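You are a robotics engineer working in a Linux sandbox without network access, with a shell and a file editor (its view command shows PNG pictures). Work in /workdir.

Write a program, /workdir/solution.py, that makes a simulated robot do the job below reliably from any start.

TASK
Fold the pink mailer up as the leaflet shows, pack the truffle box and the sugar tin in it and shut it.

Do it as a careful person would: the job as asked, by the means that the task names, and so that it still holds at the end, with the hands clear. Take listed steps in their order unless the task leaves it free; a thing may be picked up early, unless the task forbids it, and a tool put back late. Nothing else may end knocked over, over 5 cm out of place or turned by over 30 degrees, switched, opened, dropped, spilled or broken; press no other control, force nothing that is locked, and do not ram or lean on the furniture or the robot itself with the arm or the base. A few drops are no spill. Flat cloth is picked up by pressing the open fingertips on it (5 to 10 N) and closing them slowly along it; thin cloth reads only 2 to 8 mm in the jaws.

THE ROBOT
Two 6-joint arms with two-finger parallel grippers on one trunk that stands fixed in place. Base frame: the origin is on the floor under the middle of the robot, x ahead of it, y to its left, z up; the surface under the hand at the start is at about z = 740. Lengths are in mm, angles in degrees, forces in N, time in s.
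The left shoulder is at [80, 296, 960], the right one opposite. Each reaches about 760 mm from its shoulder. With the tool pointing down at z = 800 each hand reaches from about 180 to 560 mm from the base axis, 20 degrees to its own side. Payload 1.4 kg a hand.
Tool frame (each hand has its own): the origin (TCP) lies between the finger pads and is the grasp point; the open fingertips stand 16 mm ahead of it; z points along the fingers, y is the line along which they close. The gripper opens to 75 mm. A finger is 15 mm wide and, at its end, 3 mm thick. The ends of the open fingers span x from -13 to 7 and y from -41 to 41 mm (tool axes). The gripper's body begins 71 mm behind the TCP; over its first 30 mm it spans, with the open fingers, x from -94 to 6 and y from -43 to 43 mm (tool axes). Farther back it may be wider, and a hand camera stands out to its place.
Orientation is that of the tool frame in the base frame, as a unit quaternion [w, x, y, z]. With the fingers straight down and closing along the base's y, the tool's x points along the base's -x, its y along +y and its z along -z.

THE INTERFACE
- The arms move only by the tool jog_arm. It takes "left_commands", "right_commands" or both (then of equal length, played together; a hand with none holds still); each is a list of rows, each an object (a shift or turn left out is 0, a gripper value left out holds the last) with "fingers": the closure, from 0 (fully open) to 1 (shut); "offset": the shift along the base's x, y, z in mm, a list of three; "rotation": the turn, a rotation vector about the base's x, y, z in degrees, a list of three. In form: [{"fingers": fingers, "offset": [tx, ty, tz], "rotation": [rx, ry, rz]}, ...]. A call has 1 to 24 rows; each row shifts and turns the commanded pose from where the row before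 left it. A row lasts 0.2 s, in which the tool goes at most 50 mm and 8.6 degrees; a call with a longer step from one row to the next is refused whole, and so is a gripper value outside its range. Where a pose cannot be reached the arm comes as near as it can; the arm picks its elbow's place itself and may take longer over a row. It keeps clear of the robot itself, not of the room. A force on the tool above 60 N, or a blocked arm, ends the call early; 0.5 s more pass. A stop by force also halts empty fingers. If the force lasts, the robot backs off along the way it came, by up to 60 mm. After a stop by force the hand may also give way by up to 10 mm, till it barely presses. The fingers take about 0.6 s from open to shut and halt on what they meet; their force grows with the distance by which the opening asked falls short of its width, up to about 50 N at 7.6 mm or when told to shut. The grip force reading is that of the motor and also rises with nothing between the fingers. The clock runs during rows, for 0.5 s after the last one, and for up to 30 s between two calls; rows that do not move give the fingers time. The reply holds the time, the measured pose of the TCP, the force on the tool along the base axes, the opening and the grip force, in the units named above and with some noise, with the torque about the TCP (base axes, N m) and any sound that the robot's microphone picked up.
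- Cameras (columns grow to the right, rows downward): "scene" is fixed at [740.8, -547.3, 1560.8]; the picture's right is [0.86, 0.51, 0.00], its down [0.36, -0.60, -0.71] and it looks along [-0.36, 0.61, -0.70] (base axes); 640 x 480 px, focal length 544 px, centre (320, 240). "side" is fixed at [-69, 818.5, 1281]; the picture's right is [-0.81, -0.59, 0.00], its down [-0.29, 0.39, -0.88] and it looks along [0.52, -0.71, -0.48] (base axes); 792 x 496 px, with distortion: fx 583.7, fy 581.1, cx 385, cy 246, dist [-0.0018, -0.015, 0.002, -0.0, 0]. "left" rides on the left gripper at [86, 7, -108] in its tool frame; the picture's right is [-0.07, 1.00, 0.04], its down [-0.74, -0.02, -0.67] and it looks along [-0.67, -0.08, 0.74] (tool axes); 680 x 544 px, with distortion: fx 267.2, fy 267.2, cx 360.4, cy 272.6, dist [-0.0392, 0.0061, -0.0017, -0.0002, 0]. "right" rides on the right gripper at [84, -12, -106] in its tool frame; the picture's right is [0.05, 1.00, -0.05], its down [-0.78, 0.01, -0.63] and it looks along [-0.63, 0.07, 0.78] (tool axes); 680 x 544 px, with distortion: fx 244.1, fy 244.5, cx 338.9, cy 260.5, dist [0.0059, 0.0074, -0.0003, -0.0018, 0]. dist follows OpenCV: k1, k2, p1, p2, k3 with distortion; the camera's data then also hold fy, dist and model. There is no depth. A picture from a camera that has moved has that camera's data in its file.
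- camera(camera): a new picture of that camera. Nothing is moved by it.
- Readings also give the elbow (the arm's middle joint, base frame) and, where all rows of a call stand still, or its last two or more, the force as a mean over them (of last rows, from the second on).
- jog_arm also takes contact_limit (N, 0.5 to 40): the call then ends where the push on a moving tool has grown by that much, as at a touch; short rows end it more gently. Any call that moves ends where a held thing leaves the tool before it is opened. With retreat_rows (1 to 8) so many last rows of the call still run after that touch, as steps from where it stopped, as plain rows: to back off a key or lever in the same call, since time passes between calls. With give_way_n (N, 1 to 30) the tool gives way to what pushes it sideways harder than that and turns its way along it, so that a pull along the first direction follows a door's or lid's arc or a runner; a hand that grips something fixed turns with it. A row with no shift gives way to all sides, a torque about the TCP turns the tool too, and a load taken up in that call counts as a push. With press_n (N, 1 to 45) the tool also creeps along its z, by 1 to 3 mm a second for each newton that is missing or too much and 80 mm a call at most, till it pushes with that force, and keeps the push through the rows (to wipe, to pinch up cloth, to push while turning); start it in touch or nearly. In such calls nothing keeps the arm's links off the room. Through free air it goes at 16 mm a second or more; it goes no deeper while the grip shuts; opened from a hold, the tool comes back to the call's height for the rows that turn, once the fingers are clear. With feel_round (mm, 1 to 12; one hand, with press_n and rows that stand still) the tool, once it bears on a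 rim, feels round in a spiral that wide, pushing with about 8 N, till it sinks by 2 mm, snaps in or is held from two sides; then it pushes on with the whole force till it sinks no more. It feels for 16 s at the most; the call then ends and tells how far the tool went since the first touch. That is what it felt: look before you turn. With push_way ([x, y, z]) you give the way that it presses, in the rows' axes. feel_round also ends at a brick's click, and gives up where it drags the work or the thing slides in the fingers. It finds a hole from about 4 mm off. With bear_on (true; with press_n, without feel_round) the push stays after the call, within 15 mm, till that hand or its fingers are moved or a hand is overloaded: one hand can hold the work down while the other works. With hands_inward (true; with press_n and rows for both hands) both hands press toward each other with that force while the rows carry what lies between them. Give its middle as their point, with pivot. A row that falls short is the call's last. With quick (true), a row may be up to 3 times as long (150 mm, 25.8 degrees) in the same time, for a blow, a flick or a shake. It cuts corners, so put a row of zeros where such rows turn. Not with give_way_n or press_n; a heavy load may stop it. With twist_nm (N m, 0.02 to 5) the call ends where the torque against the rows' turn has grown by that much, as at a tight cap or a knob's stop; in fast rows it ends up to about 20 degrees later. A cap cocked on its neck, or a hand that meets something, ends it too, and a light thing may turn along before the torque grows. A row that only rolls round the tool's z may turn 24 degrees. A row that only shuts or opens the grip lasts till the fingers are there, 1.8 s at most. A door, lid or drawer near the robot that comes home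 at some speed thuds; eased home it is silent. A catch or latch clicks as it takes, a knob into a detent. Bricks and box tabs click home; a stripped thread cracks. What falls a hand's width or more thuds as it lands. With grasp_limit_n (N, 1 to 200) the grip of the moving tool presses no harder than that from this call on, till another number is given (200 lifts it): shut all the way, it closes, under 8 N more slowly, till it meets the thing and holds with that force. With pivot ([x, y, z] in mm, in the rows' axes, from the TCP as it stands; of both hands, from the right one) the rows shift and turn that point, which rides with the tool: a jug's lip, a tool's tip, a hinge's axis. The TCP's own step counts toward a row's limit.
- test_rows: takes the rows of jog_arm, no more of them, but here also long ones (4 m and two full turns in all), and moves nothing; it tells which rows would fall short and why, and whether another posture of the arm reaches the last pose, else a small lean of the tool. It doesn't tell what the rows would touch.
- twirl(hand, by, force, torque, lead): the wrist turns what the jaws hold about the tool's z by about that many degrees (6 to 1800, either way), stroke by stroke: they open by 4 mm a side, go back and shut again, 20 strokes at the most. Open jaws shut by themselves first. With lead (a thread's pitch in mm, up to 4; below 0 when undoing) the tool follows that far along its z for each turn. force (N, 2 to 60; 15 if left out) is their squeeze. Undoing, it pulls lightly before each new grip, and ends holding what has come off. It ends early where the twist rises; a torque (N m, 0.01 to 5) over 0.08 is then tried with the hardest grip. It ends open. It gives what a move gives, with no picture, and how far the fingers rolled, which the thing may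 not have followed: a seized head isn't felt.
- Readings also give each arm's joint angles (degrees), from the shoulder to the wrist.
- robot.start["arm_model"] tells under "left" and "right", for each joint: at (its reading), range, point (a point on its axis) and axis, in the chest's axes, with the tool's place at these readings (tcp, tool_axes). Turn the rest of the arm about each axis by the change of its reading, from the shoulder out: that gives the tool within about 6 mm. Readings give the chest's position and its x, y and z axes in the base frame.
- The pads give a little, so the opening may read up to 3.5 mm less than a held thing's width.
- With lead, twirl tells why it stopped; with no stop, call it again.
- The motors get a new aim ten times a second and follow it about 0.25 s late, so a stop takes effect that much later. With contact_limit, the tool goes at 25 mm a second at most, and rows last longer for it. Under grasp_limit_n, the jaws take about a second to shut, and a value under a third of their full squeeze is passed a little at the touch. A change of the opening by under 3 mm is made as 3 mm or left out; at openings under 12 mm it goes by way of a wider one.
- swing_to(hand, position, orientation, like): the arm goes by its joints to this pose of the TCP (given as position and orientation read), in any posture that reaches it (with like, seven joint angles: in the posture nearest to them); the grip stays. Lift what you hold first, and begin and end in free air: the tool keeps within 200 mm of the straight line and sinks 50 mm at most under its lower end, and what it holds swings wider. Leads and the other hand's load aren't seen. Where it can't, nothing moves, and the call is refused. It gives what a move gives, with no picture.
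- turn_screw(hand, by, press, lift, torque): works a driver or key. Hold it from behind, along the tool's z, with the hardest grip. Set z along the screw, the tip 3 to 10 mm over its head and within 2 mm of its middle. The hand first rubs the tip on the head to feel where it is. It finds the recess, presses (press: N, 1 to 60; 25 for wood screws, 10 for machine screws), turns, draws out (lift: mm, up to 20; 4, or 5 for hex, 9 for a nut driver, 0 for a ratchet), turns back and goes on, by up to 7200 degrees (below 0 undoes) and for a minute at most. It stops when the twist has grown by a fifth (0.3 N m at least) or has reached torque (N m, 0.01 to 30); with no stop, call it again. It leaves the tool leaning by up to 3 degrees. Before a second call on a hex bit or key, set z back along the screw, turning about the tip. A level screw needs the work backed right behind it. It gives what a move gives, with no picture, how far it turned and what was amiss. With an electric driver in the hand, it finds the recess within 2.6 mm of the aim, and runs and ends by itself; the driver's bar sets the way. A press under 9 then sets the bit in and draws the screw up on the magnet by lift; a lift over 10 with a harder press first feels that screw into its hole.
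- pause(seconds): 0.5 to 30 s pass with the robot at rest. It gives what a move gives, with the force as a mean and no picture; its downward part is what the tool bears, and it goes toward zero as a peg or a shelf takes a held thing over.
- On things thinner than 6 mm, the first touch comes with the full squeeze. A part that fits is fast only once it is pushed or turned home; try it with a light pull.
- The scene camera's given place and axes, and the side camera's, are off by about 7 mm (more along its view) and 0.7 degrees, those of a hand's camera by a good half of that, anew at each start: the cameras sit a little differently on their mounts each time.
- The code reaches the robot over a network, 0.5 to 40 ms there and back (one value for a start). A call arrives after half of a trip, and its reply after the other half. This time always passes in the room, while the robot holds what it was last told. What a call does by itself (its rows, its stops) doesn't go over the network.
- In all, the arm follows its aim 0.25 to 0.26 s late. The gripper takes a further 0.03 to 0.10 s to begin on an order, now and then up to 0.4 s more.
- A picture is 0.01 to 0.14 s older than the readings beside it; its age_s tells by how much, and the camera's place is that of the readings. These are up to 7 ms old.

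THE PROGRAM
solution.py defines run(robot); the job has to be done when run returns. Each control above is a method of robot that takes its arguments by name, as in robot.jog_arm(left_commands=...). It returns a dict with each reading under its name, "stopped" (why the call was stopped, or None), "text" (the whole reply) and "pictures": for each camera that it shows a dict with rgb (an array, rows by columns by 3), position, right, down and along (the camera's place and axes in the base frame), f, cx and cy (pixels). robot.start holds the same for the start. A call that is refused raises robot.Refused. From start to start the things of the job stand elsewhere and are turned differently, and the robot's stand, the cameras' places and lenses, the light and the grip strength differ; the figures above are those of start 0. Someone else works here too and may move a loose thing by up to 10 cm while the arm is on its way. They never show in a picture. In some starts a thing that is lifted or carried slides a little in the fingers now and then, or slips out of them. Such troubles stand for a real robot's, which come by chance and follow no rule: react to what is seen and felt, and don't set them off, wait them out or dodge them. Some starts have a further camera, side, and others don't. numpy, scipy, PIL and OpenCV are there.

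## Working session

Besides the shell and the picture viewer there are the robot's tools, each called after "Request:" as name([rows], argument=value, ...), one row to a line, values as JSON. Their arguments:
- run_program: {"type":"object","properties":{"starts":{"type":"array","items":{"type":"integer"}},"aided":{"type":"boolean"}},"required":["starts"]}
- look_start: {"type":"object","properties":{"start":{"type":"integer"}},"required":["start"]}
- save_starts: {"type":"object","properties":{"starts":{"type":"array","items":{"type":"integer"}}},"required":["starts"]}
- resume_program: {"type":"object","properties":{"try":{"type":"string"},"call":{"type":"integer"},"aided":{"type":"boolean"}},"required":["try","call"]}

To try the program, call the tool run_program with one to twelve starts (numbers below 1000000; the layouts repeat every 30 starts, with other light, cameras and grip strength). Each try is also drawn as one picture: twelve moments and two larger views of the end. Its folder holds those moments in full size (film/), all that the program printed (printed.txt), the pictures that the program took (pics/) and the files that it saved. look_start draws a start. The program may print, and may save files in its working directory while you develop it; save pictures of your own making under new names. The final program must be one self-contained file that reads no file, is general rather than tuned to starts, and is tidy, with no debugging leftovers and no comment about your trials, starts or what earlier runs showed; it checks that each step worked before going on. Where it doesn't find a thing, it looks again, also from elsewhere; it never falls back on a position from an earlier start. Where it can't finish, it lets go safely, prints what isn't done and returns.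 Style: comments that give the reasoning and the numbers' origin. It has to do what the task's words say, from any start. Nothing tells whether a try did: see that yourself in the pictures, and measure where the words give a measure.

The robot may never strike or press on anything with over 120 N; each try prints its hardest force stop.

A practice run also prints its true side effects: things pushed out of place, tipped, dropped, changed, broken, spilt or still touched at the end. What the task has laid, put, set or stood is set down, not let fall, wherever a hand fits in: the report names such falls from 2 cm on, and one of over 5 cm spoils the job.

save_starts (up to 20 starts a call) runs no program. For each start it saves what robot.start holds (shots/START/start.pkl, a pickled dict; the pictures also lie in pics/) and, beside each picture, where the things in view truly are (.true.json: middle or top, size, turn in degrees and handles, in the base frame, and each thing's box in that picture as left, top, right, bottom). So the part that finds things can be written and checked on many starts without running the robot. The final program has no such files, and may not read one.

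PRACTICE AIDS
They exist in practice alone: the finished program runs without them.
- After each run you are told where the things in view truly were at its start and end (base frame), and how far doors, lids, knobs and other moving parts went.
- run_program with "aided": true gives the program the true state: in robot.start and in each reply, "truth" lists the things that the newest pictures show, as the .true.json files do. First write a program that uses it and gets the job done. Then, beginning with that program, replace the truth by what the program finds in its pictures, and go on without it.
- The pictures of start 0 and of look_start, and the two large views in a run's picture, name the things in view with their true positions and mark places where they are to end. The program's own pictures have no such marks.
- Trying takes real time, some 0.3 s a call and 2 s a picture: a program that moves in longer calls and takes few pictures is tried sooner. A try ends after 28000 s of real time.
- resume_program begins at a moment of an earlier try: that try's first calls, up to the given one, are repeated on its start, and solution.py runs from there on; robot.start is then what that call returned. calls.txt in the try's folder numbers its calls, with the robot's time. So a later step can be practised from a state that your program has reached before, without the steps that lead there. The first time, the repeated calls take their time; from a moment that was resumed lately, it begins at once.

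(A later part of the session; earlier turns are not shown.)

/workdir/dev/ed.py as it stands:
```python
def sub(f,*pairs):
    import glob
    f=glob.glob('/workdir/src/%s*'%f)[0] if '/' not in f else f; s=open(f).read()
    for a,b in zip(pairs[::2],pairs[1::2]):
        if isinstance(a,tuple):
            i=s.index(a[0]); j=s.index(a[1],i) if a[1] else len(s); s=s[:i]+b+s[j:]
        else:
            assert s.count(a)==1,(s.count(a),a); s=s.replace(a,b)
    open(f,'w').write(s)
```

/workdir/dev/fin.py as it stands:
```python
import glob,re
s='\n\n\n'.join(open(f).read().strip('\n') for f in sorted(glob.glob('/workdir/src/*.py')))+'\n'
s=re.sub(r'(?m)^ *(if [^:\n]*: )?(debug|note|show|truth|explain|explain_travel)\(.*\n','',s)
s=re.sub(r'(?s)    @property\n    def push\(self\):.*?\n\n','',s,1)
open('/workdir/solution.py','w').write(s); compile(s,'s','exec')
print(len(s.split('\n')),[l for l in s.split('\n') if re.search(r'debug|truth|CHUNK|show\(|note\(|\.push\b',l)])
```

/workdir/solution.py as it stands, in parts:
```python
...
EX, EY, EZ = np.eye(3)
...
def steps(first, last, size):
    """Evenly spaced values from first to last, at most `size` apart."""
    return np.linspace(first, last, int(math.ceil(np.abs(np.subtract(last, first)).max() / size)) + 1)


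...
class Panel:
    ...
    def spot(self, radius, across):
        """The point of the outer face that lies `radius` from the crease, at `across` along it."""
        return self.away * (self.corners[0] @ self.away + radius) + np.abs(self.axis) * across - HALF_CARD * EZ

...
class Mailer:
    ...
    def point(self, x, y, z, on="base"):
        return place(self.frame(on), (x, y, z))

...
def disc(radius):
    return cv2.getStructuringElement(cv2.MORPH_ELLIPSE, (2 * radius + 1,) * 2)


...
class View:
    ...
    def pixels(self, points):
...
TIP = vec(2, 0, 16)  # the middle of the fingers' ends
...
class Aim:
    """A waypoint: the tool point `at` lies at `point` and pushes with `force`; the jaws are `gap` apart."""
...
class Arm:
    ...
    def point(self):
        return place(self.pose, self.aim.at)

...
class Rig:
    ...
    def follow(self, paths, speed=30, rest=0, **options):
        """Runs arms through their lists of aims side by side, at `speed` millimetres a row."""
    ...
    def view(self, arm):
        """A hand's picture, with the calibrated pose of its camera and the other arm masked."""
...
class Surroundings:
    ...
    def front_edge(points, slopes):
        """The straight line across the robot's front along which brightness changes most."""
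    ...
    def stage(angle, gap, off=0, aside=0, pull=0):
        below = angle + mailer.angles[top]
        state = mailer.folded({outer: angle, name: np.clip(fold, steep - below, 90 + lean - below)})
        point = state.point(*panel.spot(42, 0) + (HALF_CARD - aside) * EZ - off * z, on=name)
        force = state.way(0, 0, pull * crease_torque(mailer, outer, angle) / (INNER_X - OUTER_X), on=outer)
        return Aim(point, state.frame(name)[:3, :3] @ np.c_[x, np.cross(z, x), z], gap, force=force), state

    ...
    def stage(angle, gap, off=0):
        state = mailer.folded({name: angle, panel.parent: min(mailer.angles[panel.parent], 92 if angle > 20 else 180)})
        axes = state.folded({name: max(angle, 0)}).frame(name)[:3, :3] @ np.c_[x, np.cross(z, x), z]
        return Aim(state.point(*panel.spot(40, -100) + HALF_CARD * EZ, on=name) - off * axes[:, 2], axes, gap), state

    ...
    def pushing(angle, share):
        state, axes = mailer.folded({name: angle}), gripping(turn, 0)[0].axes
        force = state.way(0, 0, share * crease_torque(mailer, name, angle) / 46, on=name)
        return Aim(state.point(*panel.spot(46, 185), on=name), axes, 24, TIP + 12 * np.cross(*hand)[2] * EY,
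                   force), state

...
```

```bash
cd /workdir; sed -n 1780,2220p solution.py
```

```text
    helper = rig.other(arm)
    if rig.mailer.angles["back wall"] < HAND_OVER - 6:
        pull_back_wall(rig, helper)
    plans = (partial(take_over_stroke, side=arm.side, slant=slant) for slant in (2, 6, -2, 10))
    start, astride, grip = set_up(rig, arm, plans, [f"{arm.side} back ear"], creases=["back wall"])
    rig.move(arm, start, astride, speed=15)
    rig.move(arm, grip, rest=3)
    hold_back_wall(rig, arm, rig.mailer.angles["back wall"])
    let_go(rig, helper)
    rig.park(helper)
    # At 90 degrees the ear would stand on the base, and the wings be in the side walls' way.
    hold_back_wall(rig, arm, 88)


def plumb_stroke(mailer, side, lean):
    """Takes the front wall between the jaws for a moment, which leaves it at 88 degrees.  The side's top
    only fits if it stands between 86 (else the ear is too high) and 90."""
    sign, state = SIDES[side], mailer.folded({"front wall": 88})
    axes = mailer.axes @ tool_axes(90 - 90 * sign, (lean * sign, -2))
    grip = Aim(state.point(55 * sign, -114, 0, on="front wall"), axes, 0, PAD)
    return [(grip.but(-40 * axes[:, 2], gap=36), mailer), (grip.but(gap=36), mailer), (grip, state)]


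def plumb_walls(rig, arm):
    plans = [partial(plumb_stroke, side=arm.side, lean=lean) for lean in (10, 16, 22, 30)]
    # With the lid off the table there may be room for the tray at a better place.  It takes both hands to
    # bring it there: led by the ear alone, it would swing like a trailer.
    if not is_at(rig, goal := work_place(rig), 2):
        lead(rig, arm, set_up(rig, arm, plans, ["front wall"]), goal)
    start, astride, grip = set_up(rig, arm, plans, ["front wall"], creases=["back wall"])
    for _ in range(3):
        if abs(rig.mailer.angles["back wall"] - 87.5) < 2:
            break
        hold_back_wall(rig, rig.other(arm), 88)
        look(rig, arm, creases=["back wall"])
    rig.move(arm, start, astride, grip, speed=15, rest=2)
    rig.move(arm, astride, astride, start)
    rig.mailer = rig.mailer.folded({"front wall": min(rig.mailer.angles["front wall"], 88)})


def roll_stroke(mailer, side, across, slant):
    """One finger pushes a side up till it leans on the front and back walls, and wipes it over the ears.
    With the other finger behind the outer wall the hand then rolls the inner wall down."""
    walls = list(side_angles(side, 0, 0, 0))
    sign, first, panel = SIDES[side], vec(*(mailer.angles[wall] for wall in walls)), PANEL[walls[2]]

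    def stage(angles, off=(0, 0)):
        state, fold = mailer.folded(side_angles(side, *angles)), angles[1] + angles[2]
        # Far from the creases the push would fold them before the outer wall is up.
        radius = np.interp(fold, (50, 130, 160), (22, 38, 52))
        lean = np.interp(sum(angles), (80, 190, 255), (35, 28, 0))
        late = np.clip((fold - 70) / 70, 0, 1)
        point = state.point(*panel.spot(radius + off[0], across + (6 - across) * late) - off[1] * EZ, on=panel.name)
        behind = OUTER_X + HALF_CARD + np.interp(fold, (80, 100, 130), (25, 0, 2))
        gap = min(OPEN, (behind - sign * place(inverse(mailer.pose), point)[0]) / cos(lean)) if fold > 75 else OPEN
        push = np.interp(angles[1] - first[1], (0, 12), (0, 125)) / (radius + 5) * np.interp(fold, (110, 140), (1, 0))
        force = state.way(*push * (EZ + 0.4 * panel.away), on=panel.name) - 2 * late * EZ
        axes = mailer.axes @ rot_y(sign * lean) @ tool_axes(-90, (0, -slant - (40 - slant) * late))
        return Aim(point, axes, gap, (6, sign * gap / 2, 16), force), state

    def shove(angle, off=(0, 0, 0)):
        state, axes = mailer.folded({walls[0]: angle}), mailer.axes @ rot_y(sign * 38) @ tool_axes(-90, (0, -slant))
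        point = state.point(*PANEL[walls[0]].spot(52, across - 8) - HALF_CARD * EZ, on=walls[0]) + mailer.way(*off)
        return Aim(point, axes, OPEN, (6, -sign * OPEN / 2, 16)), state

    if first[1] + first[2] < 75:
        lead_in = [stage(first, (70, 18)), stage(first, (0, 18)), stage(first)]
    else:  # A side that was rolled and has sprung open again is pushed up from behind, by the other finger.
        lead_in = [shove(first[0], (28 * sign, 0, 60)), shove(first[0], (28 * sign, 0, 0)),
                   *map(shove, steps(first[0], 90, 8))]
        first[0] = 90
    corners = [*np.maximum.accumulate([first, (90, first[1] + 6, first[2] + 12), (90, 16, 66), (90, 16, 130)]),
               (90, 55, 125)]
    return [*lead_in, *(stage(angles) for leg in zip(corners, corners[1:]) for angles in steps(*leg, 8)[1:])]


def roll_side(rig, arm):
    plans = (partial(roll_stroke, side=arm.side, across=across, slant=slant) for across in (20, 14)
             for slant in (42, 45))
    aims = set_up(rig, arm, plans, side_panels(arm.side), wall_holds, [f"{arm.side} outer wall"])
    squeeze = aims[-1].but(gap=0, at=aims[-1].at * vec(1, 0, 1) + arm.sign * ROLLED_WALL / 2 * EY)
    work(rig, arm, *aims, squeeze, speed=16, rest=2)
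    rig.mailer = rig.mailer.folded(side_angles(arm.side, 90, 90, 90))


def palm_press(rig, arm, force, cant):
    """The palm presses on the rolled wall.  Shut jaws would take the load off it, so they are ajar and canted:
    a push that acts farther in makes the inner fingertip, 60 mm lower, hold the inner wall with the force
    `cant`.  Some forward push keeps the commanded hand away from the robot's body."""
    grip = wall_grip(rig.mailer, arm.side, 14, lean=-4)
    point = rig.mailer.point((87 - 60 * cant / force) * arm.sign, -38, WALL_HEIGHT)
    options = (Aim(point, grip.axes, grip.gap, place(inverse(grip.pose), point),
                   force * rig.mailer.way(-0.3 * share * arm.sign, share, -1)) for share in steps(0.1, 0.3, 0.02))
    return choose(options, lambda aim: [arm.shape_at(aim)[2]], enough=2)


def latch_side(rig, arm):
    """The roll leaves the wall's top steep and the tabs short of their slots.  Some 20 N on the inner wall's
    foot bring them there, before the load makes them stick; up to 40 N on the top make both click home."""
    if arm.gap > 14:  # The top has folded first, and the tabs stand on the base.  It must be free to rise.
        rig.move(arm, arm.aim.but(gap=34), wall_grip(rig.mailer, arm.side, 34, 7), speed=8)
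        rig.move(arm, wall_grip(rig.mailer, arm.side, 0, 7), rest=4)
    if not 5 < arm.gap < 15:
        raise Trouble(f"the {arm.side} wall has not rolled in")
    astride, press = wall_grip(rig.mailer, arm.side, 14), partial(palm_press, rig, arm)
    resting = astride.but(force=-8 * EZ)
    rig.move(arm, astride.but(6 * EZ), resting, press(18, 10), speed=5, rest=3)
    for force, cant in ((40, 22), (42, 26), (44, 16), (46, 24), (46, 12)):
        if rig.clicks < 2:
            rig.move(arm, resting, wall_grip(rig.mailer, arm.side, 0).but(force=resting.force), rest=2)
            rig.move(arm, press(cant, cant).but(gap=0), press(cant, cant), speed=12, rest=2)
        # As the cant eases, so does the fingers' friction, and the top gets the whole load.
        rig.move(arm, press(cant + 8, cant), *(press(force, less) for less in np.linspace(cant, 8, 12)),
                 speed=10, rest=4)
        if rig.clicks >= 2:
            break
    free = wall_grip(rig.mailer, arm.side, 0).but(gap=44)
    rig.move(arm, resting, astride, free, free.but(10 * EZ), free.but(70 * EZ - 30 * free.axes[:, 2]))
    if rig.clicks < 2:
        raise Trouble(f"the tabs of the {arm.side} wall did not click")
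    rig.latched.append(arm.side)


def astride_stroke(mailer, side):
    grip = wall_grip(mailer, side, 44, 8)
    return [(grip.but(70 * EZ - 30 * grip.axes[:, 2]), mailer), (grip, mailer)]


def close_side(rig, arm):
    """Until one side is closed, the other hand has to keep the back wall up."""
    holder = rig.other(arm)
    if rig.mailer.angles[f"{arm.side} outer wall"] > 80:  # It only stays up if it has been rolled in.
        rig.mailer = rig.mailer.folded(side_angles(arm.side, 90, 90, 90))
        holds = wall_holds if rig.latched else floor_holds
        rig.move(arm, *set_up(rig, arm, [partial(astride_stroke, side=arm.side)], side_panels(arm.side), holds))
    else:
        rig.clicks = 0
        if not rig.latched:
            raise_back_wall(rig, holder)
            plumb_walls(rig, arm)
        roll_side(rig, arm)
    latch_side(rig, arm)
    if holder.side in rig.latched:  # Now that the walls are square, the first side's top can be pressed level.
        rig.move(holder, palm_press(rig, holder, 12, 4), palm_press(rig, holder, 30, 4), speed=15, rest=4)
    rig.mailer = rig.mailer.folded(dict.fromkeys(["front wall", "back wall", *side_panels(arm.side)], 90))
    finish_stroke(rig, arm, {"lid": 0})


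# ------------------------------------------------------------------------------------------------
# Handling the goods.
# ------------------------------------------------------------------------------------------------

GRIP_FORCE = {BOX: 10, TIN: 14}  # gentle, and still ten times their weight


def nearest_arms(rig, point):
    return sorted(rig.arms, key=lambda arm: norm(arm_root(arm.side) - point))


def handy_place(arm):
    """The middle of where an arm can take things every way round, beside the mailer."""
    return vec(430, -330 * arm.sign, 0)


def seek(rig, name, near):
    """Looks for a good with all cameras, and then from above the table, part by part."""
    rig.park(*rig.arms)
    views = rig.all_views()
    targets = [vec(x, y, rig.table) for y in (330, -330, 0) for x in (380, 600)]
    targets.sort(key=lambda target: norm(target - near))
    while not (good := find_good(views, name, rig.table)):
        if not targets:
            raise Trouble(f"the {name} is not to be seen")
        target = targets.pop(0)
        arm = nearest_arms(rig, target)[0]
        homeward = heading(arm_root(arm.side) - target)
        rig.bring({arm: sighting(target, tool_axes(homeward, 10 * vec(cos(homeward), sin(homeward))), 330)})
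        views = [rig.view(arm)]
    rig.goods[name] = good


def grips(rig, good):
    """Ways to take a good across its width, with the fingertips 3 mm off the table.  The hand is best pitched
    by 22 degrees, as it has to be in the tray."""
    for tilt in (0,) if good.name == TIN else (0, 7, -7, 13, -13):
        for arm, pitch in itertools.product(nearest_arms(rig, good.middle), (22, 30, 14, 38)):
            homeward, lengthwise = heading(arm_root(arm.side) - good.middle), heading(good.pose[:, 0])
            for toward in (homeward + vec(0, 25, -25, 50, -50, 80, -80) if good.name == TIN
                           else (lengthwise, lengthwise + 180)):
                axes = rot_z(toward) @ rot_x(tilt) @ tool_axes(0, (pitch, 0))
                height = max(12.5 + 30 * sin(abs(tilt)), good.size[2] / 2)
                yield arm, Aim((*good.middle[:2], rig.table + height), axes, min(OPEN, good.size[1] + 24), PAD)


def pull_nearer(rig, good):
    """Draws a good that no hand can take toward a handier place, with the fingertips on its top.  A hand reaches
    farthest when it leans well back with its camera to the side."""
    arm = nearest_arms(rig, good.middle)[0]
    homeward, onward = (unit((point - good.middle) * (1, 1, 0)) for point in (arm_root(arm.side), handy_place(arm)))
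    touches = [Aim(place(good.pose, good.size[2] * EZ), tool_axes(heading(homeward) + turn, lean * way), 0,
                   force=-3.5 * EZ)
               for way in (homeward, onward, EX) for lean in (28, 40, 52, 62) for turn in (0, 50, -50, 90, -90)]
    ways = [length * rot_z(turn) @ onward for length in (90, 50) for turn in (0, 25, -25, 50, -50, 75, -75)]

    def room_of(option):
        press, way = option
        for share in (0.5, 1):
            corners = good.corners + share * way
            yield min(rig.surroundings.distance(corners).min(), rig.mailer.distance(corners).min(),
                      rig.surroundings.inside(corners).min()) - 10 * share
        yield from (rig.room(arm, aim, touching=[good.name]) for aim in (press.slack(30 * EZ), press, press.but(way)))

    press, way = choose(itertools.product(touches, ways), room_of, enough=12)
    rig.bring({arm: press.slack(30 * EZ)})
    rig.move(arm, press.slack(), press, press.but(way), press.slack(way), press.slack(way + 40 * EZ), speed=10)
    rig.goods[good.name] = good.carried(pose_of(np.eye(3), way))


def pick_up(rig, name):
    """Takes a good from the table and gives the arm that has it.  It is sought anew just above it,
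    since someone may have moved it."""
    def hover(arm, grip):
        if norm(change_between(arm.aim.pose, grip.but(50 * EZ).pose)) > 30:
            rig.bring({arm: grip.but(50 * EZ)})

    for _ in range(8):
        good = rig.goods[name]
        try:
            arm, grip = choose(grips(rig, good),
                               lambda way: (rig.room(way[0], way[1].but(up * EZ), touching=[name]) for up in (0, 50)))
        except Trouble:
            pull_nearer(rig, good)
            continue
        hover(arm, grip)
        seen = find_good([rig.view(arm)], name, rig.table)
        if not seen:
            seek(rig, name, good.middle)
        seen = rig.goods[name] = seen or rig.goods[name]
        turn = wrap(2 * (heading(seen.pose[:, 0]) - heading(good.pose[:, 0]))) / 2 * (name == BOX)
        if norm(seen.middle - good.middle) > 12 or abs(turn) > 8:
            continue
        grip = grip.but(point=(*seen.middle[:2], grip.point[2]), axes=rot_z(turn) @ grip.axes)
        hover(arm, grip)
        rig.move(arm, grip.but(35 * EZ), grip, speed=12)
        if arm.point[2] < grip.point[2] + 8:  # or else a finger has landed on something
            rig.move(arm, grip.but(gap=0), rest=6, grasp_limit_n=GRIP_FORCE[name])
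            if abs(arm.gap - seen.size[1]) < 8:
                size = seen.size * (arm.gap + 1) / seen.size[1]
                arm.load = Good(name, size, inverse(arm.pose) @ rig.goods.pop(name).pose)
                arm.taken_at = grip.but(gap=arm.gap)
                rig.move(arm, arm.taken_at.but(25 * EZ), speed=15)
                check_load(rig, arm)
                return arm
        rig.move(arm, grip, grip, grip.but(50 * EZ), grasp_limit_n=200)
    raise Trouble(f"the {name} could not be picked up")


def is_held(arm):
    return abs(arm.gap - arm.load.size[1]) < 8


def check_load(rig, arm):
    """Measures how a good sits in the jaws now.  It may have slid along the pads, or out of them."""
    if not is_held(arm):
        raise Trouble(f"the {arm.load.name} has slipped out of the jaws")
    view, centred = rig.view(arm), pose_of(np.eye(3), -arm.load.middle[1] * EY)
    guess = arm.load.carried(arm.pose @ centred)
    fits = [fit_good(view, outline, guess, vec(8, 1, 3, 1, 4, 1, 0.02)) for outline in blobs(view, guess.name)
            if norm(outline.mean(0) - view.pixels(guess.middle)) < 80]
    # The frame printed on the box would fit as well, like a box that is farther away.
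    fits = [fit for fit in fits if abs((fit[0].middle - guess.middle) @ arm.pose[:3, 2]) < 9]
    good, _ = min([*fits, (guess, 0.028)], key=lambda fit: fit[1])  # Without a close fit the guess stands.
    arm.load = good.carried(inverse(arm.pose))


def release(rig, arm, among, *aims):
    among[arm.load.name], arm.load = arm.load.carried(arm.pose), None
    rig.move(arm, *aims, speed=15, grasp_limit_n=200)


def set_down(rig, arm, grip):
    rig.bring({arm: grip.but(25 * EZ)})
    rig.move(arm, grip.but(force=-1.5 * EZ), speed=12)
    free = grip.but(gap=min(OPEN, grip.gap + 20))
    release(rig, arm, rig.goods, free, free, free.but(50 * EZ))


def find_dropped(rig, good):
    """A good has slipped out of the jaws.  If that was over the tray and it shows in there, it is packed."""
    inside = [pixel for view in map(rig.view, rig.arms) for outline in blobs(view, good.name)
              for pixel in view.on_level(outline, rig.table + 20)
              if PANEL["base"].beyond(place(inverse(rig.mailer.pose), pixel)) < -10 and cv2.contourArea(outline) > 200]
    if len(rig.latched) == 2 and inside and PANEL["base"].beyond(place(inverse(rig.mailer.pose), good.middle)) < 30:
        rig.packed[good.name] = good
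    else:
        seek(rig, good.name, good.middle)


def set_aside(rig, name, taken):
    """Moves a good to a free place near the robot, away from the points `taken`."""
    arm = pick_up(rig, name)
    grip = arm.taken_at
    good = arm.load.carried(grip.pose)
    taken = np.vstack([taken, *(other.corners for other in rig.goods.values())])
    spots = sorted((vec(x, -y * arm.sign, good.middle[2]) for x in range(260, 660, 20) for y in range(200, 560, 20)),
                   key=lambda spot: norm(spot - handy_place(arm)))
    moves = (motion(np.r_[spot - good.middle, 0, 0, turn], good.middle) for spot in spots
             for turn in (0, 30, -30, 60, -60))

    def room_of(move):
        corners = place(move, good.corners)
        yield min(cdist(corners[:, :2], taken[:, :2]).min() - 14, rig.surroundings.distance(corners).min() - 18,
                  rig.surroundings.inside(corners).min() - 25)
        yield from (rig.room(arm, grip.carried(move).but(up * EZ)) for up in (0, 50))

    set_down(rig, arm, grip.carried(choose(moves, room_of, enough=12)))


def box_stroke(mailer, arm, pitch):
    """The hand leans out of the lid's way, sets the box down and pushes it against the back wall."""
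    tilt, (_, width, height) = 17, arm.load.size

    def stage(y, z, gap, at=arm.load.middle, pitch=pitch, tilt=tilt, force=(0, 0, 0)):
        axes = mailer.axes @ rot_x(tilt) @ tool_axes(90 - 90 * arm.sign, (pitch * arm.sign, 0))
        return Aim(mailer.point(0, y, z), axes, gap, at, mailer.way(*force)), mailer

    down, face = HALF_CARD + (width * sin(tilt) + height * cos(tilt)) / 2, WALL_Y - HALF_CARD - width
    pushing = partial(stage, gap=0, at=TIP, pitch=16, tilt=14)
    return [stage(-8, 112, width), stage(6, 75, width), stage(18, down + 8, width),
            stage(18, down, width, force=(0, 0, -1.5)),
            stage(15, down, width + 16), stage(8, down + 32, width + 16),
            pushing(-18, 45), pushing(-20, 12), pushing(face - 4, 10, force=(0, 2, 0)), pushing(-8, 14),
            pushing(-20, 100)]


def tin_stroke(mailer, arm, pitch, box_width):
    """The tin goes down along the front wall.  Once it has settled it is slid back to the box, which leaves
    room for the tuck flap."""
    width, _, height = arm.load.size

    def stage(y, z, gap, force=(0, 0, 0)):
        axes = mailer.axes @ tool_axes(-90, (0, -pitch))
        return Aim(mailer.point(16 * arm.sign, y, z), axes, gap, arm.load.middle, mailer.way(*force)), mailer

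    down, front = HALF_CARD + height / 2, HALF_CARD - WALL_Y + width / 2 + 1
    back = min(WALL_Y - box_width - width / 2, -18)
    return [stage(-22, 112, width), stage(-22, 56, width), stage(front, 46, width),
            stage(front, down, width, (0, 0, -1.5)),
            stage(front + 2, down, width + 14), stage(front + 2, down, width), stage(back, down, width, (0, 1.2, 0)),
            stage(back, down, width + 14), stage(-24, 100, width + 14)]


def pack(rig, name):
    arm = pick_up(rig, name)
    pitch = -math.degrees(math.asin(arm.aim.axes[2, 0]))
    if name == BOX:
        plans = [partial(box_stroke, arm=arm, pitch=pitch + change) for change in (0, -6, 6)]
    else:
        plans = [partial(tin_stroke, arm=arm, pitch=pitch, box_width=rig.packed[BOX].size[1])
                 for pitch in (22, 25, 19, 16, 13)]
    aims = set_up(rig, arm, plans, [], rim_holds)
    correction = arm.correction
    check_load(rig, arm)
    arm.correction = correction
    aims = [aim.but(at=arm.load.middle) if aim.gap else aim for aim in aims]
    rig.move(arm, *aims[:4], speed=12)
    release(rig, arm, rig.packed, aims[4], aims[4])
    if name == TIN:
        rig.move(arm, aims[5].but(gap=0), rest=5, grasp_limit_n=GRIP_FORCE[TIN])
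        rig.move(arm, aims[6].but(gap=0), speed=5, rest=1)
        rig.move(arm, aims[7], *aims[7:], speed=15, grasp_limit_n=200)
    else:
        rig.move(arm, *aims[5:-2], speed=10, rest=2)
        rig.move(arm, *aims[-2:], speed=20)
    finish_stroke(rig, arm, {})


# ------------------------------------------------------------------------------------------------
# Bringing the mailer to where both hands can work on it.
# ------------------------------------------------------------------------------------------------

BEST_DISTANCE = 418  # Farther off the hands cannot stand upright; nearer, a hard push takes them to the robot's body.
BLANK_CENTRE = vec(0, 45, 0)


def contour(mailer):
    """Points along the card's edges, in the mailer's own frame."""
    return place(inverse(mailer.pose),
                 [place(mailer.frames[i], point) for i, point in zip(OUTLINE[0][::3], OUTLINE[1][::3])])


def work_place(rig):
    """Square in front of the robot, as far as the things round it and the table's edge allow.  Flaps may hang
    over that edge, but a fingertip could not reach one that ends just short of it."""
    mailer, around, card = rig.mailer, rig.surroundings, contour(rig.mailer)
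    ends = [(INNER_END * sign, 0, 0) for side, sign in SIDES.items() if f"{side} inner wall" in mailer.lying()]
    for_hands = [(INNER_END * sign * share, y, 0)
                 for side, sign in SIDES.items() if f"{side} outer wall" in mailer.lying()
                 for share in (1.08, 1.2) for y in (-30, 0, 30)]
    borne = [*PANEL["base"].corners, *([(0, -108, 0), (60, -108, 0)] if "front wall" in mailer.lying() else [])]

    def cost(x, y, turn):
        pose = pose_of(rot_z(turn - 90), (x, y, mailer.middle[2]))
        lack = min(around.inside(place(pose, borne)).min(), around.distance(place(pose, card)).min() - 10, 0)
        awkward = sum(-10 < around.inside(place(pose, end)) < 16 for end in ends)
        cramped = max(20 - around.distance(place(pose, for_hands)).min(), 0) if for_hands else 0
        return abs(x - BEST_DISTANCE) + 2 * abs(y) + 8 * abs(turn) - 20 * lack + 25 * awkward + 3 * cramped, pose

    return min(itertools.starmap(cost, itertools.product(range(330, 475, 4), range(-40, 41, 10), (0, -4, 4))),
               key=lambda entry: entry[0])[1]


def glide(first, last):
    """The poses through which the mailer slides from one to another, turning about its centre."""
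    change = change_between(*(pose @ pose_of(np.eye(3), BLANK_CENTRE) for pose in (first, last)))
    count = 2 + int(max(norm(change[:3]) / 15, norm(change[3:]) / 5))
    return [motion(change * share, place(first, BLANK_CENTRE)) @ first for share in np.linspace(0, 1, count)]


def moves_to(rig, goal):
    return [pose @ inverse(rig.mailer.pose) for pose in glide(rig.mailer.pose, goal)]


def route_to(rig, goal):
    """Straight to the goal, or by way of a place to turn.  Gives the poses and the points that the card passes."""
    start, around, card = rig.mailer.pose, rig.surroundings, contour(rig.mailer)
    middle = (place(start, BLANK_CENTRE) + place(goal, BLANK_CENTRE)) / 2
    routes = [[goal]] + [[*(pose_of(pose[:3, :3], middle + (x, y, 0) - pose[:3, :3] @ BLANK_CENTRE)
                            for pose in (start, goal)), goal]
                         for x in range(-80, 41, 20) for y in range(-120, 121, 30)]
    wanted = min(10, *(around.distance(place(pose, card)).min() for pose in (start, goal)))

    def cost(route):
        poses = [pose for leg in zip([start, *route], route) for pose in glide(*leg)]
        swept = np.vstack([place(pose, card) for pose in poses])
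        lack = min(around.distance(swept).min() - wanted, swept[:, 0].min() - 130, 0,
                   min(around.inside(place(pose, BLANK_CENTRE)) for pose in poses) - 70)
        in_way = sum(cdist(good.corners[:len(COMPASS):2], swept).min() < 15 for good in rig.goods.values())
        return len(poses) + 5 * len(route) - 20 * lack + 20 * in_way, route, swept

    return min(map(cost, routes), key=lambda entry: entry[0])[1:]
```

```bash
cd /workdir; sed -n 2220,2670p solution.py
```

```text
    return min(map(cost, routes), key=lambda entry: entry[0])[1:]


def is_at(rig, goal, slack=1):
    change = change_between(rig.mailer.pose, goal)
    return norm(change[:2]) < 7 * slack and abs(change[5]) < 1.8 * slack


def slide(rig, holds, moves):
    """Leads the holds through the mailer's moves.  The table's friction differs, so a hand that stays behind
    pushes harder; it gives way by some 5 mm a newton."""
    paths = {arm: [hold.carried(move) for move in moves] for arm, hold in holds.items()}
    ways = {arm: [way / max(norm(way), 2) for way in np.gradient([aim.point for aim in path], axis=0)]
            for arm, path in paths.items()}
    pushes = dict.fromkeys(holds, 1)
    for part in [*np.array_split(range(len(moves)), 1 + (len(moves) > 4)), [-1], [-1]]:
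        rig.follow({arm: [path[k].but(force=path[k].force + pushes[arm] * ways[arm][k]) for k in part]
                    for arm, path in paths.items()}, speed=15)
        lags = {arm: (path[part[-1]].point - arm.point) @ ways[arm][part[-1]] for arm, path in paths.items()}
        pushes = {arm: np.clip(pushes[arm] + 0.15 * lags[arm], 0, 6) for arm in holds}
        if part[-1] in (-1, len(moves) - 1) and max(lags.values()) < 4:
            break
    rig.follow({arm: path[-1:] for arm, path in paths.items()})
    rig.mailer = rig.mailer.moved(moves[-1] @ rig.mailer.pose)
    for arm in holds:
        arm.way_out = [aim.carried(moves[-1]) for aim in arm.way_out]


def opposite_ends(mailer):
    """Pairs of flaps that lie flat and end opposite each other, with the place along them, either way round."""
    pairs = [(f"left {part}", f"right {part}", across)
             for part, across in (("back ear", 87), ("front ear", -87), ("inner wall", 0), ("lid wing", 195))]
    for *names, across in pairs + [("front wall", "tuck flap", across) for across in (-40, 40)]:
        if set(names) <= set(mailer.lying()):
            yield from ((names, across), (names[::-1], across))


def behind(hold, up):
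    """Where a hook is just clear of its flap's end, and so much higher."""
    return hold.slack(vec(*-2 * hold.force[:2], up))


def end_holds(rig, moves, names, across):
    """A hook behind each of two flaps, and through how many of the moves both hands can follow."""
    mailer, holds = rig.mailer, {}

    def reach(arm, hold):
        for count, move in enumerate(moves):
            beside, state = [other.carried(move) for other in holds.values()], mailer.moved(move @ mailer.pose)
            if any(rig.room(arm, aim.carried(move), *beside, mailer=state) < 4 for aim in (hold, behind(hold, 45))):
                return count
        return len(moves)

    for arm, panel in zip(rig.arms, map(PANEL.get, names)):
        end, force = mailer.point(*panel.spot(panel.length, across)), -3.5 * mailer.way(*panel.away) - 2 * EZ
        hooks = [hook(mailer, arm, panel, 5, pitch, way_round).but(point=end, force=force)
                 for pitch in (12, 24, 36) for way_round in (1, -1)]
        hold = max(hooks, key=partial(reach, arm))
        moves, holds[arm] = moves[:reach(arm, hold)], hold
    return holds, len(moves)


def drag_to(rig, goal, slack=1):
    """Slides the flat card between both hands.  Fingertips on its top would not do: they grip it hardly better
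    than the table does."""
    for _ in range(8):
        if is_at(rig, goal, slack):
            return
        poses = glide(rig.mailer.pose, goal)[:16]
        moves = [pose @ inverse(poses[0]) for pose in poses]

        def merit(option):
            """Over the table's edge a fingertip may catch on it."""
            points = vec(*(place(move, hold.point) for hold in option[0].values() for move in moves[:option[1] + 1]))
            return [10 * option[1] - 20 - 3 * (rig.surroundings.inside(points).min() < 16)]

        holds, count = choose((end_holds(rig, moves, *ends) for ends in opposite_ends(rig.mailer)), merit,
                              10 * len(moves) - 20)
        rig.bring({arm: behind(hold, 45) for arm, hold in holds.items()})
        look(rig, *rig.arms)
        if not is_at(rig, poses[0], 2.5):
            continue
        holds = {arm: hold.carried(rig.mailer.pose @ inverse(poses[0])) for arm, hold in holds.items()}
        moves = moves_to(rig, poses[count - 1])
        rig.follow({arm: [behind(hold, 6), behind(hold, -2), hold] for arm, hold in holds.items()}, speed=10, rest=1)
        slide(rig, holds, moves)
        rig.follow({arm: [behind(hold.carried(moves[-1]), up) for up in (3, 45)] for arm, hold in holds.items()})
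        look(rig, *rig.arms, shift=8)


def lead(rig, arm, aims, goal):
    """Takes the upright front wall and slides the mailer by it.  If the other hand has a hold, it goes along."""
    (start, astride, grip), holder, moves = aims, rig.other(arm), moves_to(rig, goal)
    rig.move(arm, start, astride, grip, speed=15, rest=2)
    slide(rig, {arm: grip} | ({holder: holder.aim} if holder.way_out else {}), moves)
    rig.move(arm, *(aim.carried(moves[-1]) for aim in (astride, astride, start)))


def lead_to(rig, goal, slack=1):
    """Leads the mailer to a pose with the hand that has more room for it."""
    for _ in range(3):
        if is_at(rig, goal, slack):
            return
        mailer = rig.mailer

        def room_of(option):
            arm, lean = option
            for state in (mailer, mailer.moved(goal)):
                yield from (rig.room(arm, aim, None, state, ["front wall"])
                            for aim, _ in plumb_stroke(state, arm.side, lean))

        arm, lean = choose(itertools.product(nearest_arms(rig, mailer.middle), (10, 20, 30, 40, 48)), room_of)
        rig.park(rig.other(arm))
        rig.travel(arm, plumb_stroke(mailer, arm.side, lean)[0][0])
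        look(rig, arm)
        lead(rig, arm, [aim for aim, _ in plumb_stroke(rig.mailer, arm.side, lean)], goal)
        look(rig, arm, shift=8, creases=["front wall"])


def settle(rig):
    """Brings the mailer to its place if it is not there, after clearing the goods from its way and from
    that of the fingers."""
    goal = work_place(rig)
    route, swept = ([], place(rig.mailer.pose, contour(rig.mailer))) if is_at(rig, goal, 2) else route_to(rig, goal)
    ends = [(x * sign, y, 0) for side, sign in SIDES.items() if f"{side} outer wall" in rig.mailer.lying()
            for x in (240, 262) for y in range(-45, 46, 15)]
    taken = np.vstack([swept, *(place(goal, end) for end in ends)])
    for name, good in list(rig.goods.items()):
        if cdist(good.corners, taken).min() < (15 if route else 6):
            set_aside(rig, name, taken)
    for pose in route:
        (lead_to if rig.mailer.angles["front wall"] > 70 else drag_to)(rig, pose, 1 if pose is goal else 2)


# ------------------------------------------------------------------------------------------------
# The lid.
# ------------------------------------------------------------------------------------------------

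LID_PARTS = ["lid", "tuck flap", "front wall"]
PRESS_RADIUS = 58  # so far from its hinge a fingertip presses the lid, while the other one hangs outside
TUCKED = 116  # the tuck flap's fold on its way in; under 105 degrees its end would land on the front wall


def flap_grip(mailer, name, across, hand, gap, off=0, force=(0, 0, 0)):
    """A stage with the jaws astride a flap, or drawn back by `off`.  `hand` gives the tool's x and z in the flap."""
    axes = mailer.frame(name)[:3, :3] @ np.c_[hand[0], np.cross(hand[1], hand[0]), hand[1]]
    point = mailer.point(*PANEL[name].spot(42, across) + HALF_CARD * EZ, on=name)
    return Aim(point - off * axes[:, 2], axes, gap, force=force), mailer


def wing_stroke(mailer, name, slant, turn):
    """Takes an upright wing by its faces and twists it round its crease by `turn`, which spares the lid's
    own crease.  From there the outer fingertip pushes it nearly flat.  It then rests at about 98 degrees,
    far enough in to stop the tuck flap from being folded too far."""
    panel = PANEL[name]
    hand = panel.away * cos(slant) - EY * sin(slant), -EY * cos(slant) - panel.away * sin(slant)

    def gripping(angle, gap, off=0):
        return flap_grip(mailer.folded({name: angle}), name, 185, hand, gap, off)

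    def pushing(angle, share):
        state, axes = mailer.folded({name: angle}), gripping(turn, 0)[0].axes
        force = state.way(0, 0, share * crease_torque(mailer, name, angle) / 46, on=name)
        return Aim(state.point(*panel.spot(46, 185), on=name), axes, 24, TIP + 12 * np.cross(*hand)[2] * EY,
                   force), state

    first = min(mailer.angles[name], turn)
    return [gripping(first, 36, 45), gripping(first, 36), *(gripping(angle, 0) for angle in steps(first, turn, 7)),
            *(pushing(angle, 1) for angle in steps(turn, 169, 7)), *(pushing(angle, 0) for angle in steps(169, 98, 10)),
            gripping(98, 30), gripping(98, 30, 48)]


def crease_wing(rig, arm):
    name = f"{arm.side} lid wing"
    plans = (partial(wing_stroke, name=name, slant=slant, turn=turn) for slant in (56, 50, 62) for turn in (88, 78))
    start, astride, *aims = set_up(rig, arm, plans, [name], front_holds)
    pushing = [k for k, aim in enumerate(aims) if aim.force.any()]
    rig.move(arm, start, astride, speed=15)
    rig.move(arm, aims[0], rest=3)
    work(rig, arm, *aims[:pushing[0]])
    work(rig, arm, aims[pushing[0]], speed=12)
    drive(rig, arm, aims[pushing[0]:pushing[-1] + 1], 1, 6, 3, speed=12)
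    rig.robot.pause(seconds=6)
    work(rig, arm, *aims[pushing[-1] + 1:])
    finish_stroke(rig, arm, {"lid": 0, name: 98})


def tuck_stroke(mailer, sign, across, slant, turn):
    """Takes the tuck flap by its faces and twists it to 112 degrees; at 115 it would meet the wings.  The hand
    can only dip by `turn`, so the lid is leant back for the rest, and brought upright again afterward."""
    hand = sign * EX * sin(slant) - EY * cos(slant), -sign * EX * cos(slant) - EY * sin(slant)

    def stage(lid, fold, gap=0, off=0, push=0):
        state = mailer.folded({"lid": lid, "tuck flap": fold})
        return flap_grip(state, "tuck flap", across * sign, hand, gap, off, state.way(0, 0, push, on="lid"))

    lid, fold = mailer.angles["lid"], mailer.angles["tuck flap"]
    # Each of the two creases takes about 1.5 N at the lid's far end.
    return [stage(lid, fold, 36, 45), stage(lid, fold, 36), stage(lid, fold),
            *(stage(*angles, push=-1) for angles in steps((lid, fold), (-4, turn + 4), 7)[1:]),
            *(stage(turn - angle, angle, push=-3) for angle in steps(turn + 10, 112, 7)),
            *(stage(*angles) for angles in steps((turn - 100, 100), (5, 64), 10)), stage(0, 64, 30),
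            stage(0, 64, 30, 44)]


def crease_tuck(rig, arm):
    plans = (partial(tuck_stroke, sign=arm.sign, across=across, slant=slant, turn=turn)
             for turn in (80, 74) for slant in (38, 33, 43) for across in (10, 20))
    start, astride, *aims = set_up(rig, arm, plans, ["tuck flap"], front_holds)
    deepest = max(k for k, aim in enumerate(aims) if aim.force.any())
    rig.move(arm, start, astride, speed=15)
    rig.move(arm, aims[0], rest=3)
    drive(rig, arm, aims[:deepest + 1], 1, 3, 2, speed=12)
    rig.robot.pause(seconds=6)
    work(rig, arm, *aims[deepest + 1:], speed=15)
    finish_stroke(rig, arm, {"lid": 0, "tuck flap": 64})


def lid_press(mailer, sign, across, lean, angle, slant, gap, force):
    """A stage with the rear fingertip on the lid, while the tuck flap slides down the front wall."""
    hand, lid = tool_axes(90 - 90 * sign, (lean * sign, 0)), PANEL["lid"]
    state = mailer.folded({"lid": angle, "tuck flap": np.interp(angle, (67, 90), (106, 90))})
    return Aim(state.point(*lid.spot(PRESS_RADIUS, across * sign), on="lid"), mailer.axes @ rot_x(slant) @ hand,
               gap, (6, hand[1, 1] * gap / 2, 16), state.way(0, 0, force, on="lid")), state


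def pressing_stroke(mailer, sign, across, lean):
    stage, first = partial(lid_press, mailer, sign, across, lean, slant=6, gap=OPEN), min(mailer.angles["lid"], 85)
    stages = [stage(angle, force=5) for angle in steps(first, 91, 4)]
    (touching, _), (shut, state) = stages[0], stages[-1]
    return [(touching.slack(40 * EZ), mailer), (touching.slack(), mailer), *stages, (shut.slack(), state),
            (shut.slack(70 * EZ), state)]


def closing_strokes(mailer, sign, across, lean):
    """The jaws straddle the corner between lid and tuck flap.  First the front fingertip folds the flap.  Then both
    swing the lid over until the flap is 15 mm inside.  Last the front one comes out, while the rear one pushes on."""
    hand, lid, tuck = tool_axes(90 - 90 * sign, (lean * sign, 0)), PANEL["lid"], PANEL["tuck flap"]
    first, loose = mailer.angles["lid"], min(mailer.angles[tuck.name], 100)

    def straddling(angle, fold, slant, off_lid):
        state = mailer.folded({"lid": angle, tuck.name: fold})
        gap = min((45 * sin(fold) + 2 + off_lid) / cos(angle - slant), OPEN)
        on_flap = np.interp(fold, (loose, TUCKED), (0, 3.4))
        lever = lid.length + 45 * cos(fold) - gap * sin(angle - slant)
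        on_lid = (crease_torque(mailer, "lid", angle) - on_flap * (45 + lid.length * cos(fold))) / lever
        force = state.way(0, 0, on_flap, on=tuck.name) + state.way(0, 0, on_lid * (angle > first), on="lid")
        return Aim(state.point(*tuck.spot(45, across * sign), on=tuck.name), mailer.axes @ rot_x(slant) @ hand,
                   gap, (6, -hand[1, 1] * gap / 2, 16), force), state

    def folding(fold):
        # If the lid is half shut already, the fingertip lifts it a little, so that the flap clears the front wall.
        angle = np.interp(fold, (85, TUCKED), (first, upright))
        return straddling(angle, fold, max(angle - 35, 0), 10)

    def swinging(angle):
        # From 36 degrees on the hand turns with the lid, so that its fingertips need not slide.
        return straddling(angle, TUCKED, max(angle - 45, -angle / 4), 0)

    press, upright = partial(lid_press, mailer, sign, across, lean), min(first, 50)
    return ([(folding(loose)[0].slack(25 * EZ), mailer), *map(folding, np.interp(range(7), (0, 4), (loose, TUCKED))),
             *map(swinging, steps(upright, 67, 5)[1:])],
            [press(68, 14, 60, 5), press(70, 6, 60, 5),
             *pressing_stroke(mailer.folded({"lid": 72}), sign, across, lean)[2:]])


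def lid_plan(rig, arm, stroke, stages_of=list):
    plans = (partial(stroke, sign=arm.sign, across=across, lean=lean) for lean in (30, 38, 46, 22)
             for across in (10, 25, 40))
    return choose(plans, lambda plan: (rig.room(arm, aim, None, state, LID_PARTS)
                                       for aim, state in stages_of(plan(rig.mailer))), 3)


def press_home(rig, arm, stroke):
    """Only the spring of the tuck flap against the front wall keeps the lid shut.  So the lid is held down
    until its own crease has slackened as far as it will, which takes some 15 s."""
    *aims, slack, clear = (aim for aim, _ in stroke)
    rig.move(arm, *aims, speed=10)
    if arm.point[2] > slack.point[2] + 30:
        raise Trouble("the lid does not go down")
    # The flap wedges against the front wall on its last millimetres.
    rig.move(arm, slack.but(force=-(17 + 3 * rig.attempt) * EZ), speed=10)
    rig.robot.pause(seconds=20)
    rig.move(arm, aims[-1], slack, clear, speed=10)
    rig.mailer = stroke[-1][1]
    inspect(rig, ["lid", "tuck flap"])


def tuck_in(rig, arm):
    """The other hand holds the tray at a front corner, where the wing comes last, until the flap is inside."""
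    plan = lid_plan(rig, arm, closing_strokes, itertools.chain.from_iterable)
    aims = set_up(rig, arm, [lambda mailer: plan(mailer)[0]], LID_PARTS, partial(rim_holds, rows=(-33,), gap=32))
    closing, pressing = plan(rig.mailer)
    # The last 25 degrees are taken in one go: at a halt the flap could get loose just above the wall.
    track(rig, arm, [*np.array_split(aims[:-5], len(aims) // 2 - 2), aims[-5:], aims[-1:]])
    if arm.point[2] > aims[-1].point[2] + 12:
        raise Trouble("the tuck flap does not go in")
    # Any push to the side would slide the tray once it is free.  What stiff joints took in downward push is kept.
    extra = min(arm.aim.force[2] - aims[-1].force[2], 0) * EZ
    work(rig, arm, aims[-1].but(force=aims[-1].force * EZ + extra))
    rig.mailer = closing[-1][1]
    let_go(rig, rig.other(arm))
    rig.park(rig.other(arm))
    press_home(rig, arm, [(aim.but(force=aim.force + extra * aim.force.any()), state) for aim, state in pressing])


def press_lid(rig, arm):
    plan = lid_plan(rig, arm, pressing_stroke)
    rig.bring({arm: plan(rig.mailer)[0][0]})
    look(rig, *rig.arms)
    press_home(rig, arm, plan(rig.mailer))


# ------------------------------------------------------------------------------------------------
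# The job.  Each step has a test, made from what was last seen, heard or felt, and the next thing to
# do is always the first step that fails its test.
# ------------------------------------------------------------------------------------------------

ATTEMPTS = 5


class Step:
    """What to do, the test for its being done, and the creases that are in doubt if it goes wrong."""

    def __init__(self, text, action, is_done, creases=()):
        self.text, self.action, self.is_done, self.creases = text, action, is_done, creases
        self.attempts = 0


def job_steps(rig):
    def fold(verb, name, wanted, least, action, arm, others=(), unless=()):
        """After two attempts the angle `least` will do.  A fold is not redone once those in `unless` are begun."""
        def is_done():
            return (rig.mailer.bend(name) >= (wanted if step.attempts < 2 else least)
                    or any(rig.mailer.bend(later) > 20 for later in unless))

        step = Step(f"{verb} the {name}", partial(action, rig, arm), is_done, sorted([name, *others], key=INDEX.get))
        return step

    front_ears = [f"{side} front ear" for side in SIDES]
    for arm in rig.arms:
        yield fold("lift", f"{arm.side} back ear", 12, 9, lift_back_ear, arm)
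        yield fold("fold", f"{arm.side} back ear", 78, 72, crease_back_ear, arm)
    yield fold("lift", "front wall", 12, 9, lift_front_wall, rig.left)
    yield fold("fold", "front wall", 85, 78, crease_front_wall, rig.right, front_ears, front_ears)
    for arm in rig.arms:
        yield fold("fold", f"{arm.side} front ear", 78, 72, crease_front_ear, arm, ["front wall"])
    for arm in rig.arms:
        yield fold("lift", f"{arm.side} inner wall", 24, 20, crease_side, arm, unless=[f"{arm.side} outer wall"])
    for arm in rig.arms:
        yield fold("raise", f"{arm.side} outer wall", 38, 34, raise_side, arm, [f"{arm.side} inner wall"])
    for arm in rig.arms[::-1]:
        yield Step(f"close the {arm.side} side", partial(close_side, rig, arm), partial(rig.latched.count, arm.side),
                   ["front wall", "back wall", f"{arm.side} outer wall", f"{arm.side} inner wall"])
    for name in (BOX, TIN):
        yield Step(f"pack the {name}", partial(pack, rig, name), partial(rig.packed.get, name))
    for arm in rig.arms[::-1]:
        yield fold("fold", f"{arm.side} lid wing", 85, 80, crease_wing, arm, ["lid"], ["lid", "tuck flap"])
    yield fold("fold", "tuck flap", 56, 50, crease_tuck, rig.right, ["lid"], ["lid"])
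    # A lid only stays more than 66 degrees shut if its flap is inside.
    yield fold("tuck in", "lid", 66, 66, tuck_in, rig.right, ["tuck flap"])
    yield fold("press home", "lid", 90, 86, press_lid, rig.right, ["tuck flap"])


def withdraw(rig, arm):
    """Stops pushing, opens the jaws unless they carry a good, and backs away from the card."""
    if arm.way_out:
        # A back wall that was left to snap down would tip the tray up.
        if arm.aim.gap == 0 and rig.mailer.angles["back wall"] > 70 and not (rig.clicks or rig.latched):
            hold_back_wall(rig, arm, 52)
        return let_go(rig, arm)
    here = Aim(place(arm.pose, TIP), arm.pose[:3, :3], arm.told_gap)
    free = here.but(gap=max(here.gap, min(arm.gap + 24, OPEN)))
    ways = (length * unit(up * EZ - here.axes[:, 2]) for length in (90, 50, 20, 0) for up in (0.8, 0, 3))
    away = choose(map(free.but, ways), lambda aim: [arm.shape_at(aim)[2]])
    near = rig.mailer.distance(arm.shape_at(here)[0][:FINGERS]).min() < 20 or here.point[2] < rig.table + 25
    rig.move(arm, here, *([free, free, away] if near else []), speed=15, **({} if arm.load else {"grasp_limit_n": 200}))


def recover(rig, creases):
    """Frees the hands after a mishap and finds out how things stand."""
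    for arm in rig.arms:
        if arm.load and not is_held(arm):
            rig.dropped[arm.load.name], arm.load = arm.load.carried(arm.pose), None
    clear_hands(rig)
    relocate(rig, creases)
    for good in list(rig.dropped.values()):
        find_dropped(rig, good)
        del rig.dropped[good.name]


def persist(action, *arguments):
    """Tries an action a few times, and passes on the last trouble."""
    for left in range(2, -1, -1):
        try:
            return action(*arguments)
        except Trouble as trouble:
            if not left:
                raise
            print(f"Trying again: {trouble}.")


def do_job(rig, job):
    persist(survey, rig)
    unsettled = False
    while step := next((step for step in job if not step.is_done()), None):
        if step.attempts == ATTEMPTS:
            raise Trouble(f"{ATTEMPTS} attempts to {step.text} have failed")
        rig.attempt, step.attempts = step.attempts, step.attempts + 1
        try:
            # A tray that could not be brought back to its place is worked on where it is.
            unsettled = rig.mailer.angles["lid"] < 20 and not (unsettled and rig.latched)
            if unsettled:
                settle(rig)
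                unsettled = False
            step.action()
        except Trouble as trouble:
            print(f"Could not {step.text}: {trouble}.")
            persist(recover, rig, step.creases)


def clear_hands(rig):
    for arm in sorted(rig.arms, key=lambda arm: len(arm.way_out)):
        withdraw(rig, arm)
    for arm in rig.arms:
        if arm.load:
            set_down(rig, arm, arm.taken_at)
    rig.park(*rig.arms)


def run(robot):
    rig = Rig(robot)
    job = list(job_steps(rig))
    try:
        do_job(rig, job)
        print("The mailer is folded, packed and shut.")
    except Exception as trouble:  # Whatever went wrong, the hands must still let go.
        undone = [step.text for step in job if not (rig.mailer and step.is_done())]
        print(f"Giving up: {trouble}. Not done: {', '.join(undone)}.")
    try:
        if rig.mailer:
            persist(clear_hands, rig)
    except (Trouble, robot.Refused) as trouble:
        print(f"The hands could not be taken clear: {trouble}.")
```

```bash
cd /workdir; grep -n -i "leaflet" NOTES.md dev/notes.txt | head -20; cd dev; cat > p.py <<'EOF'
from ed import sub
sub('f_', '''                cv2.fillConvexPoly(hidden,
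                                   cv2.convexHull(view.pixels(1.4 * good.corners - 0.4 * good.middle).astype(int)), 1)
''', '''                with_shadow = view.pixels(1.4 * good.corners - 0.4 * good.middle)
                cv2.fillConvexPoly(hidden, cv2.convexHull(with_shadow.astype(int)), 1)
''',
'''        self.edge, self.inward = self.front_edge(points,
                                                 np.dstack(slopes) * (cv2.dilate(things, disc(2)) == 0)[..., None])
''', '''        empty = cv2.dilate(things, disc(2)) == 0
        self.edge, self.inward = self.front_edge(points, np.dstack(slopes) * empty[..., None])
''')
sub('e_', '''                return self.follow(holding | {arm: [row[arm] for row in rows[done:]] for arm in paths}, speed,
                                   **options)
''', '''                remaining = {arm: [row[arm] for row in rows[done:]] for arm in paths}
                return self.follow(holding | remaining, speed, **options)
''')
sub('k_', '''        return Aim(state.point(*panel.spot(46, 185), on=name), axes, 24, TIP + 12 * np.cross(*hand)[2] * EY,
                   force), state
''', '''        outer_tip = TIP + 12 * np.cross(*hand)[2] * EY
        return Aim(state.point(*panel.spot(46, 185), on=name), axes, 24, outer_tip, force), state
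''',
'''            *(stage(*angles) for angles in steps((turn - 100, 100), (5, 64), 10)), stage(0, 64, 30),
            stage(0, 64, 30, 44)]''', '''            *(stage(*angles) for angles in steps((turn - 100, 100), (5, 64), 10)),
            stage(0, 64, 30), stage(0, 64, 30, 44)]''')
sub('j1', '''    return [stage(-8, 112, width), stage(6, 75, width), stage(18, down + 8, width),
            stage(18, down, width, force=(0, 0, -1.5)),
            stage(15, down, width + 16), stage(8, down + 32, width + 16),
            pushing(-18, 45), pushing(-20, 12), pushing(face - 4, 10, force=(0, 2, 0)), pushing(-8, 14),
            pushing(-20, 100)]''', '''    return [stage(-8, 112, width), stage(6, 75, width), stage(18, down + 8, width),
            stage(18, down, width, force=(0, 0, -1.5)), stage(15, down, width + 16), stage(8, down + 32, width + 16),
            pushing(-18, 45), pushing(-20, 12), pushing(face - 4, 10, force=(0, 2, 0)),
            pushing(-8, 14), pushing(-20, 100)]''',
'''    return [stage(-22, 112, width), stage(-22, 56, width), stage(front, 46, width),
            stage(front, down, width, (0, 0, -1.5)),
''', '''    return [stage(-22, 112, width), stage(-22, 56, width),
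            stage(front, 46, width), stage(front, down, width, (0, 0, -1.5)),
''')
sub('i_', '''            *(stage(angle, 0) for angle in steps(last - 8, rest, 8)), stage(rest, 36), stage(rest, 36),
            stage(rest, 36, 45)]''', '''            *(stage(angle, 0) for angle in steps(last - 8, rest, 8)),
            stage(rest, 36), stage(rest, 36), stage(rest, 36, 45)]''',
'''    plans = (partial(roll_stroke, side=arm.side, across=across, slant=slant) for across in (20, 14)
             for slant in (42, 45))''', '''    plans = (partial(roll_stroke, side=arm.side, across=across, slant=slant)
             for across in (20, 14) for slant in (42, 45))''')
sub('k_', '''    plans = (partial(stroke, sign=arm.sign, across=across, lean=lean) for lean in (30, 38, 46, 22)
             for across in (10, 25, 40))''', '''    plans = (partial(stroke, sign=arm.sign, across=across, lean=lean)
             for lean in (30, 38, 46, 22) for across in (10, 25, 40))''')
EOF
python p.py; python fin.py 2>/dev/null; cd ..; python -m pyflakes solution.py 2>&1 | head; awk 'length>120' solution.py | wc -l; md5sum solution.py; rm -rf src_154; cp -r src src_154; cp solution.py dev/final_154.py
```

```text
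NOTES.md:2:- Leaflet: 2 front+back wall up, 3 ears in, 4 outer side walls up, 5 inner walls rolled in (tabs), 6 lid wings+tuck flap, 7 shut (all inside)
2663 []
python3.13: No module named pyflakes
0
bd95d79529de4200388467e2dad473d8  solution.py
```

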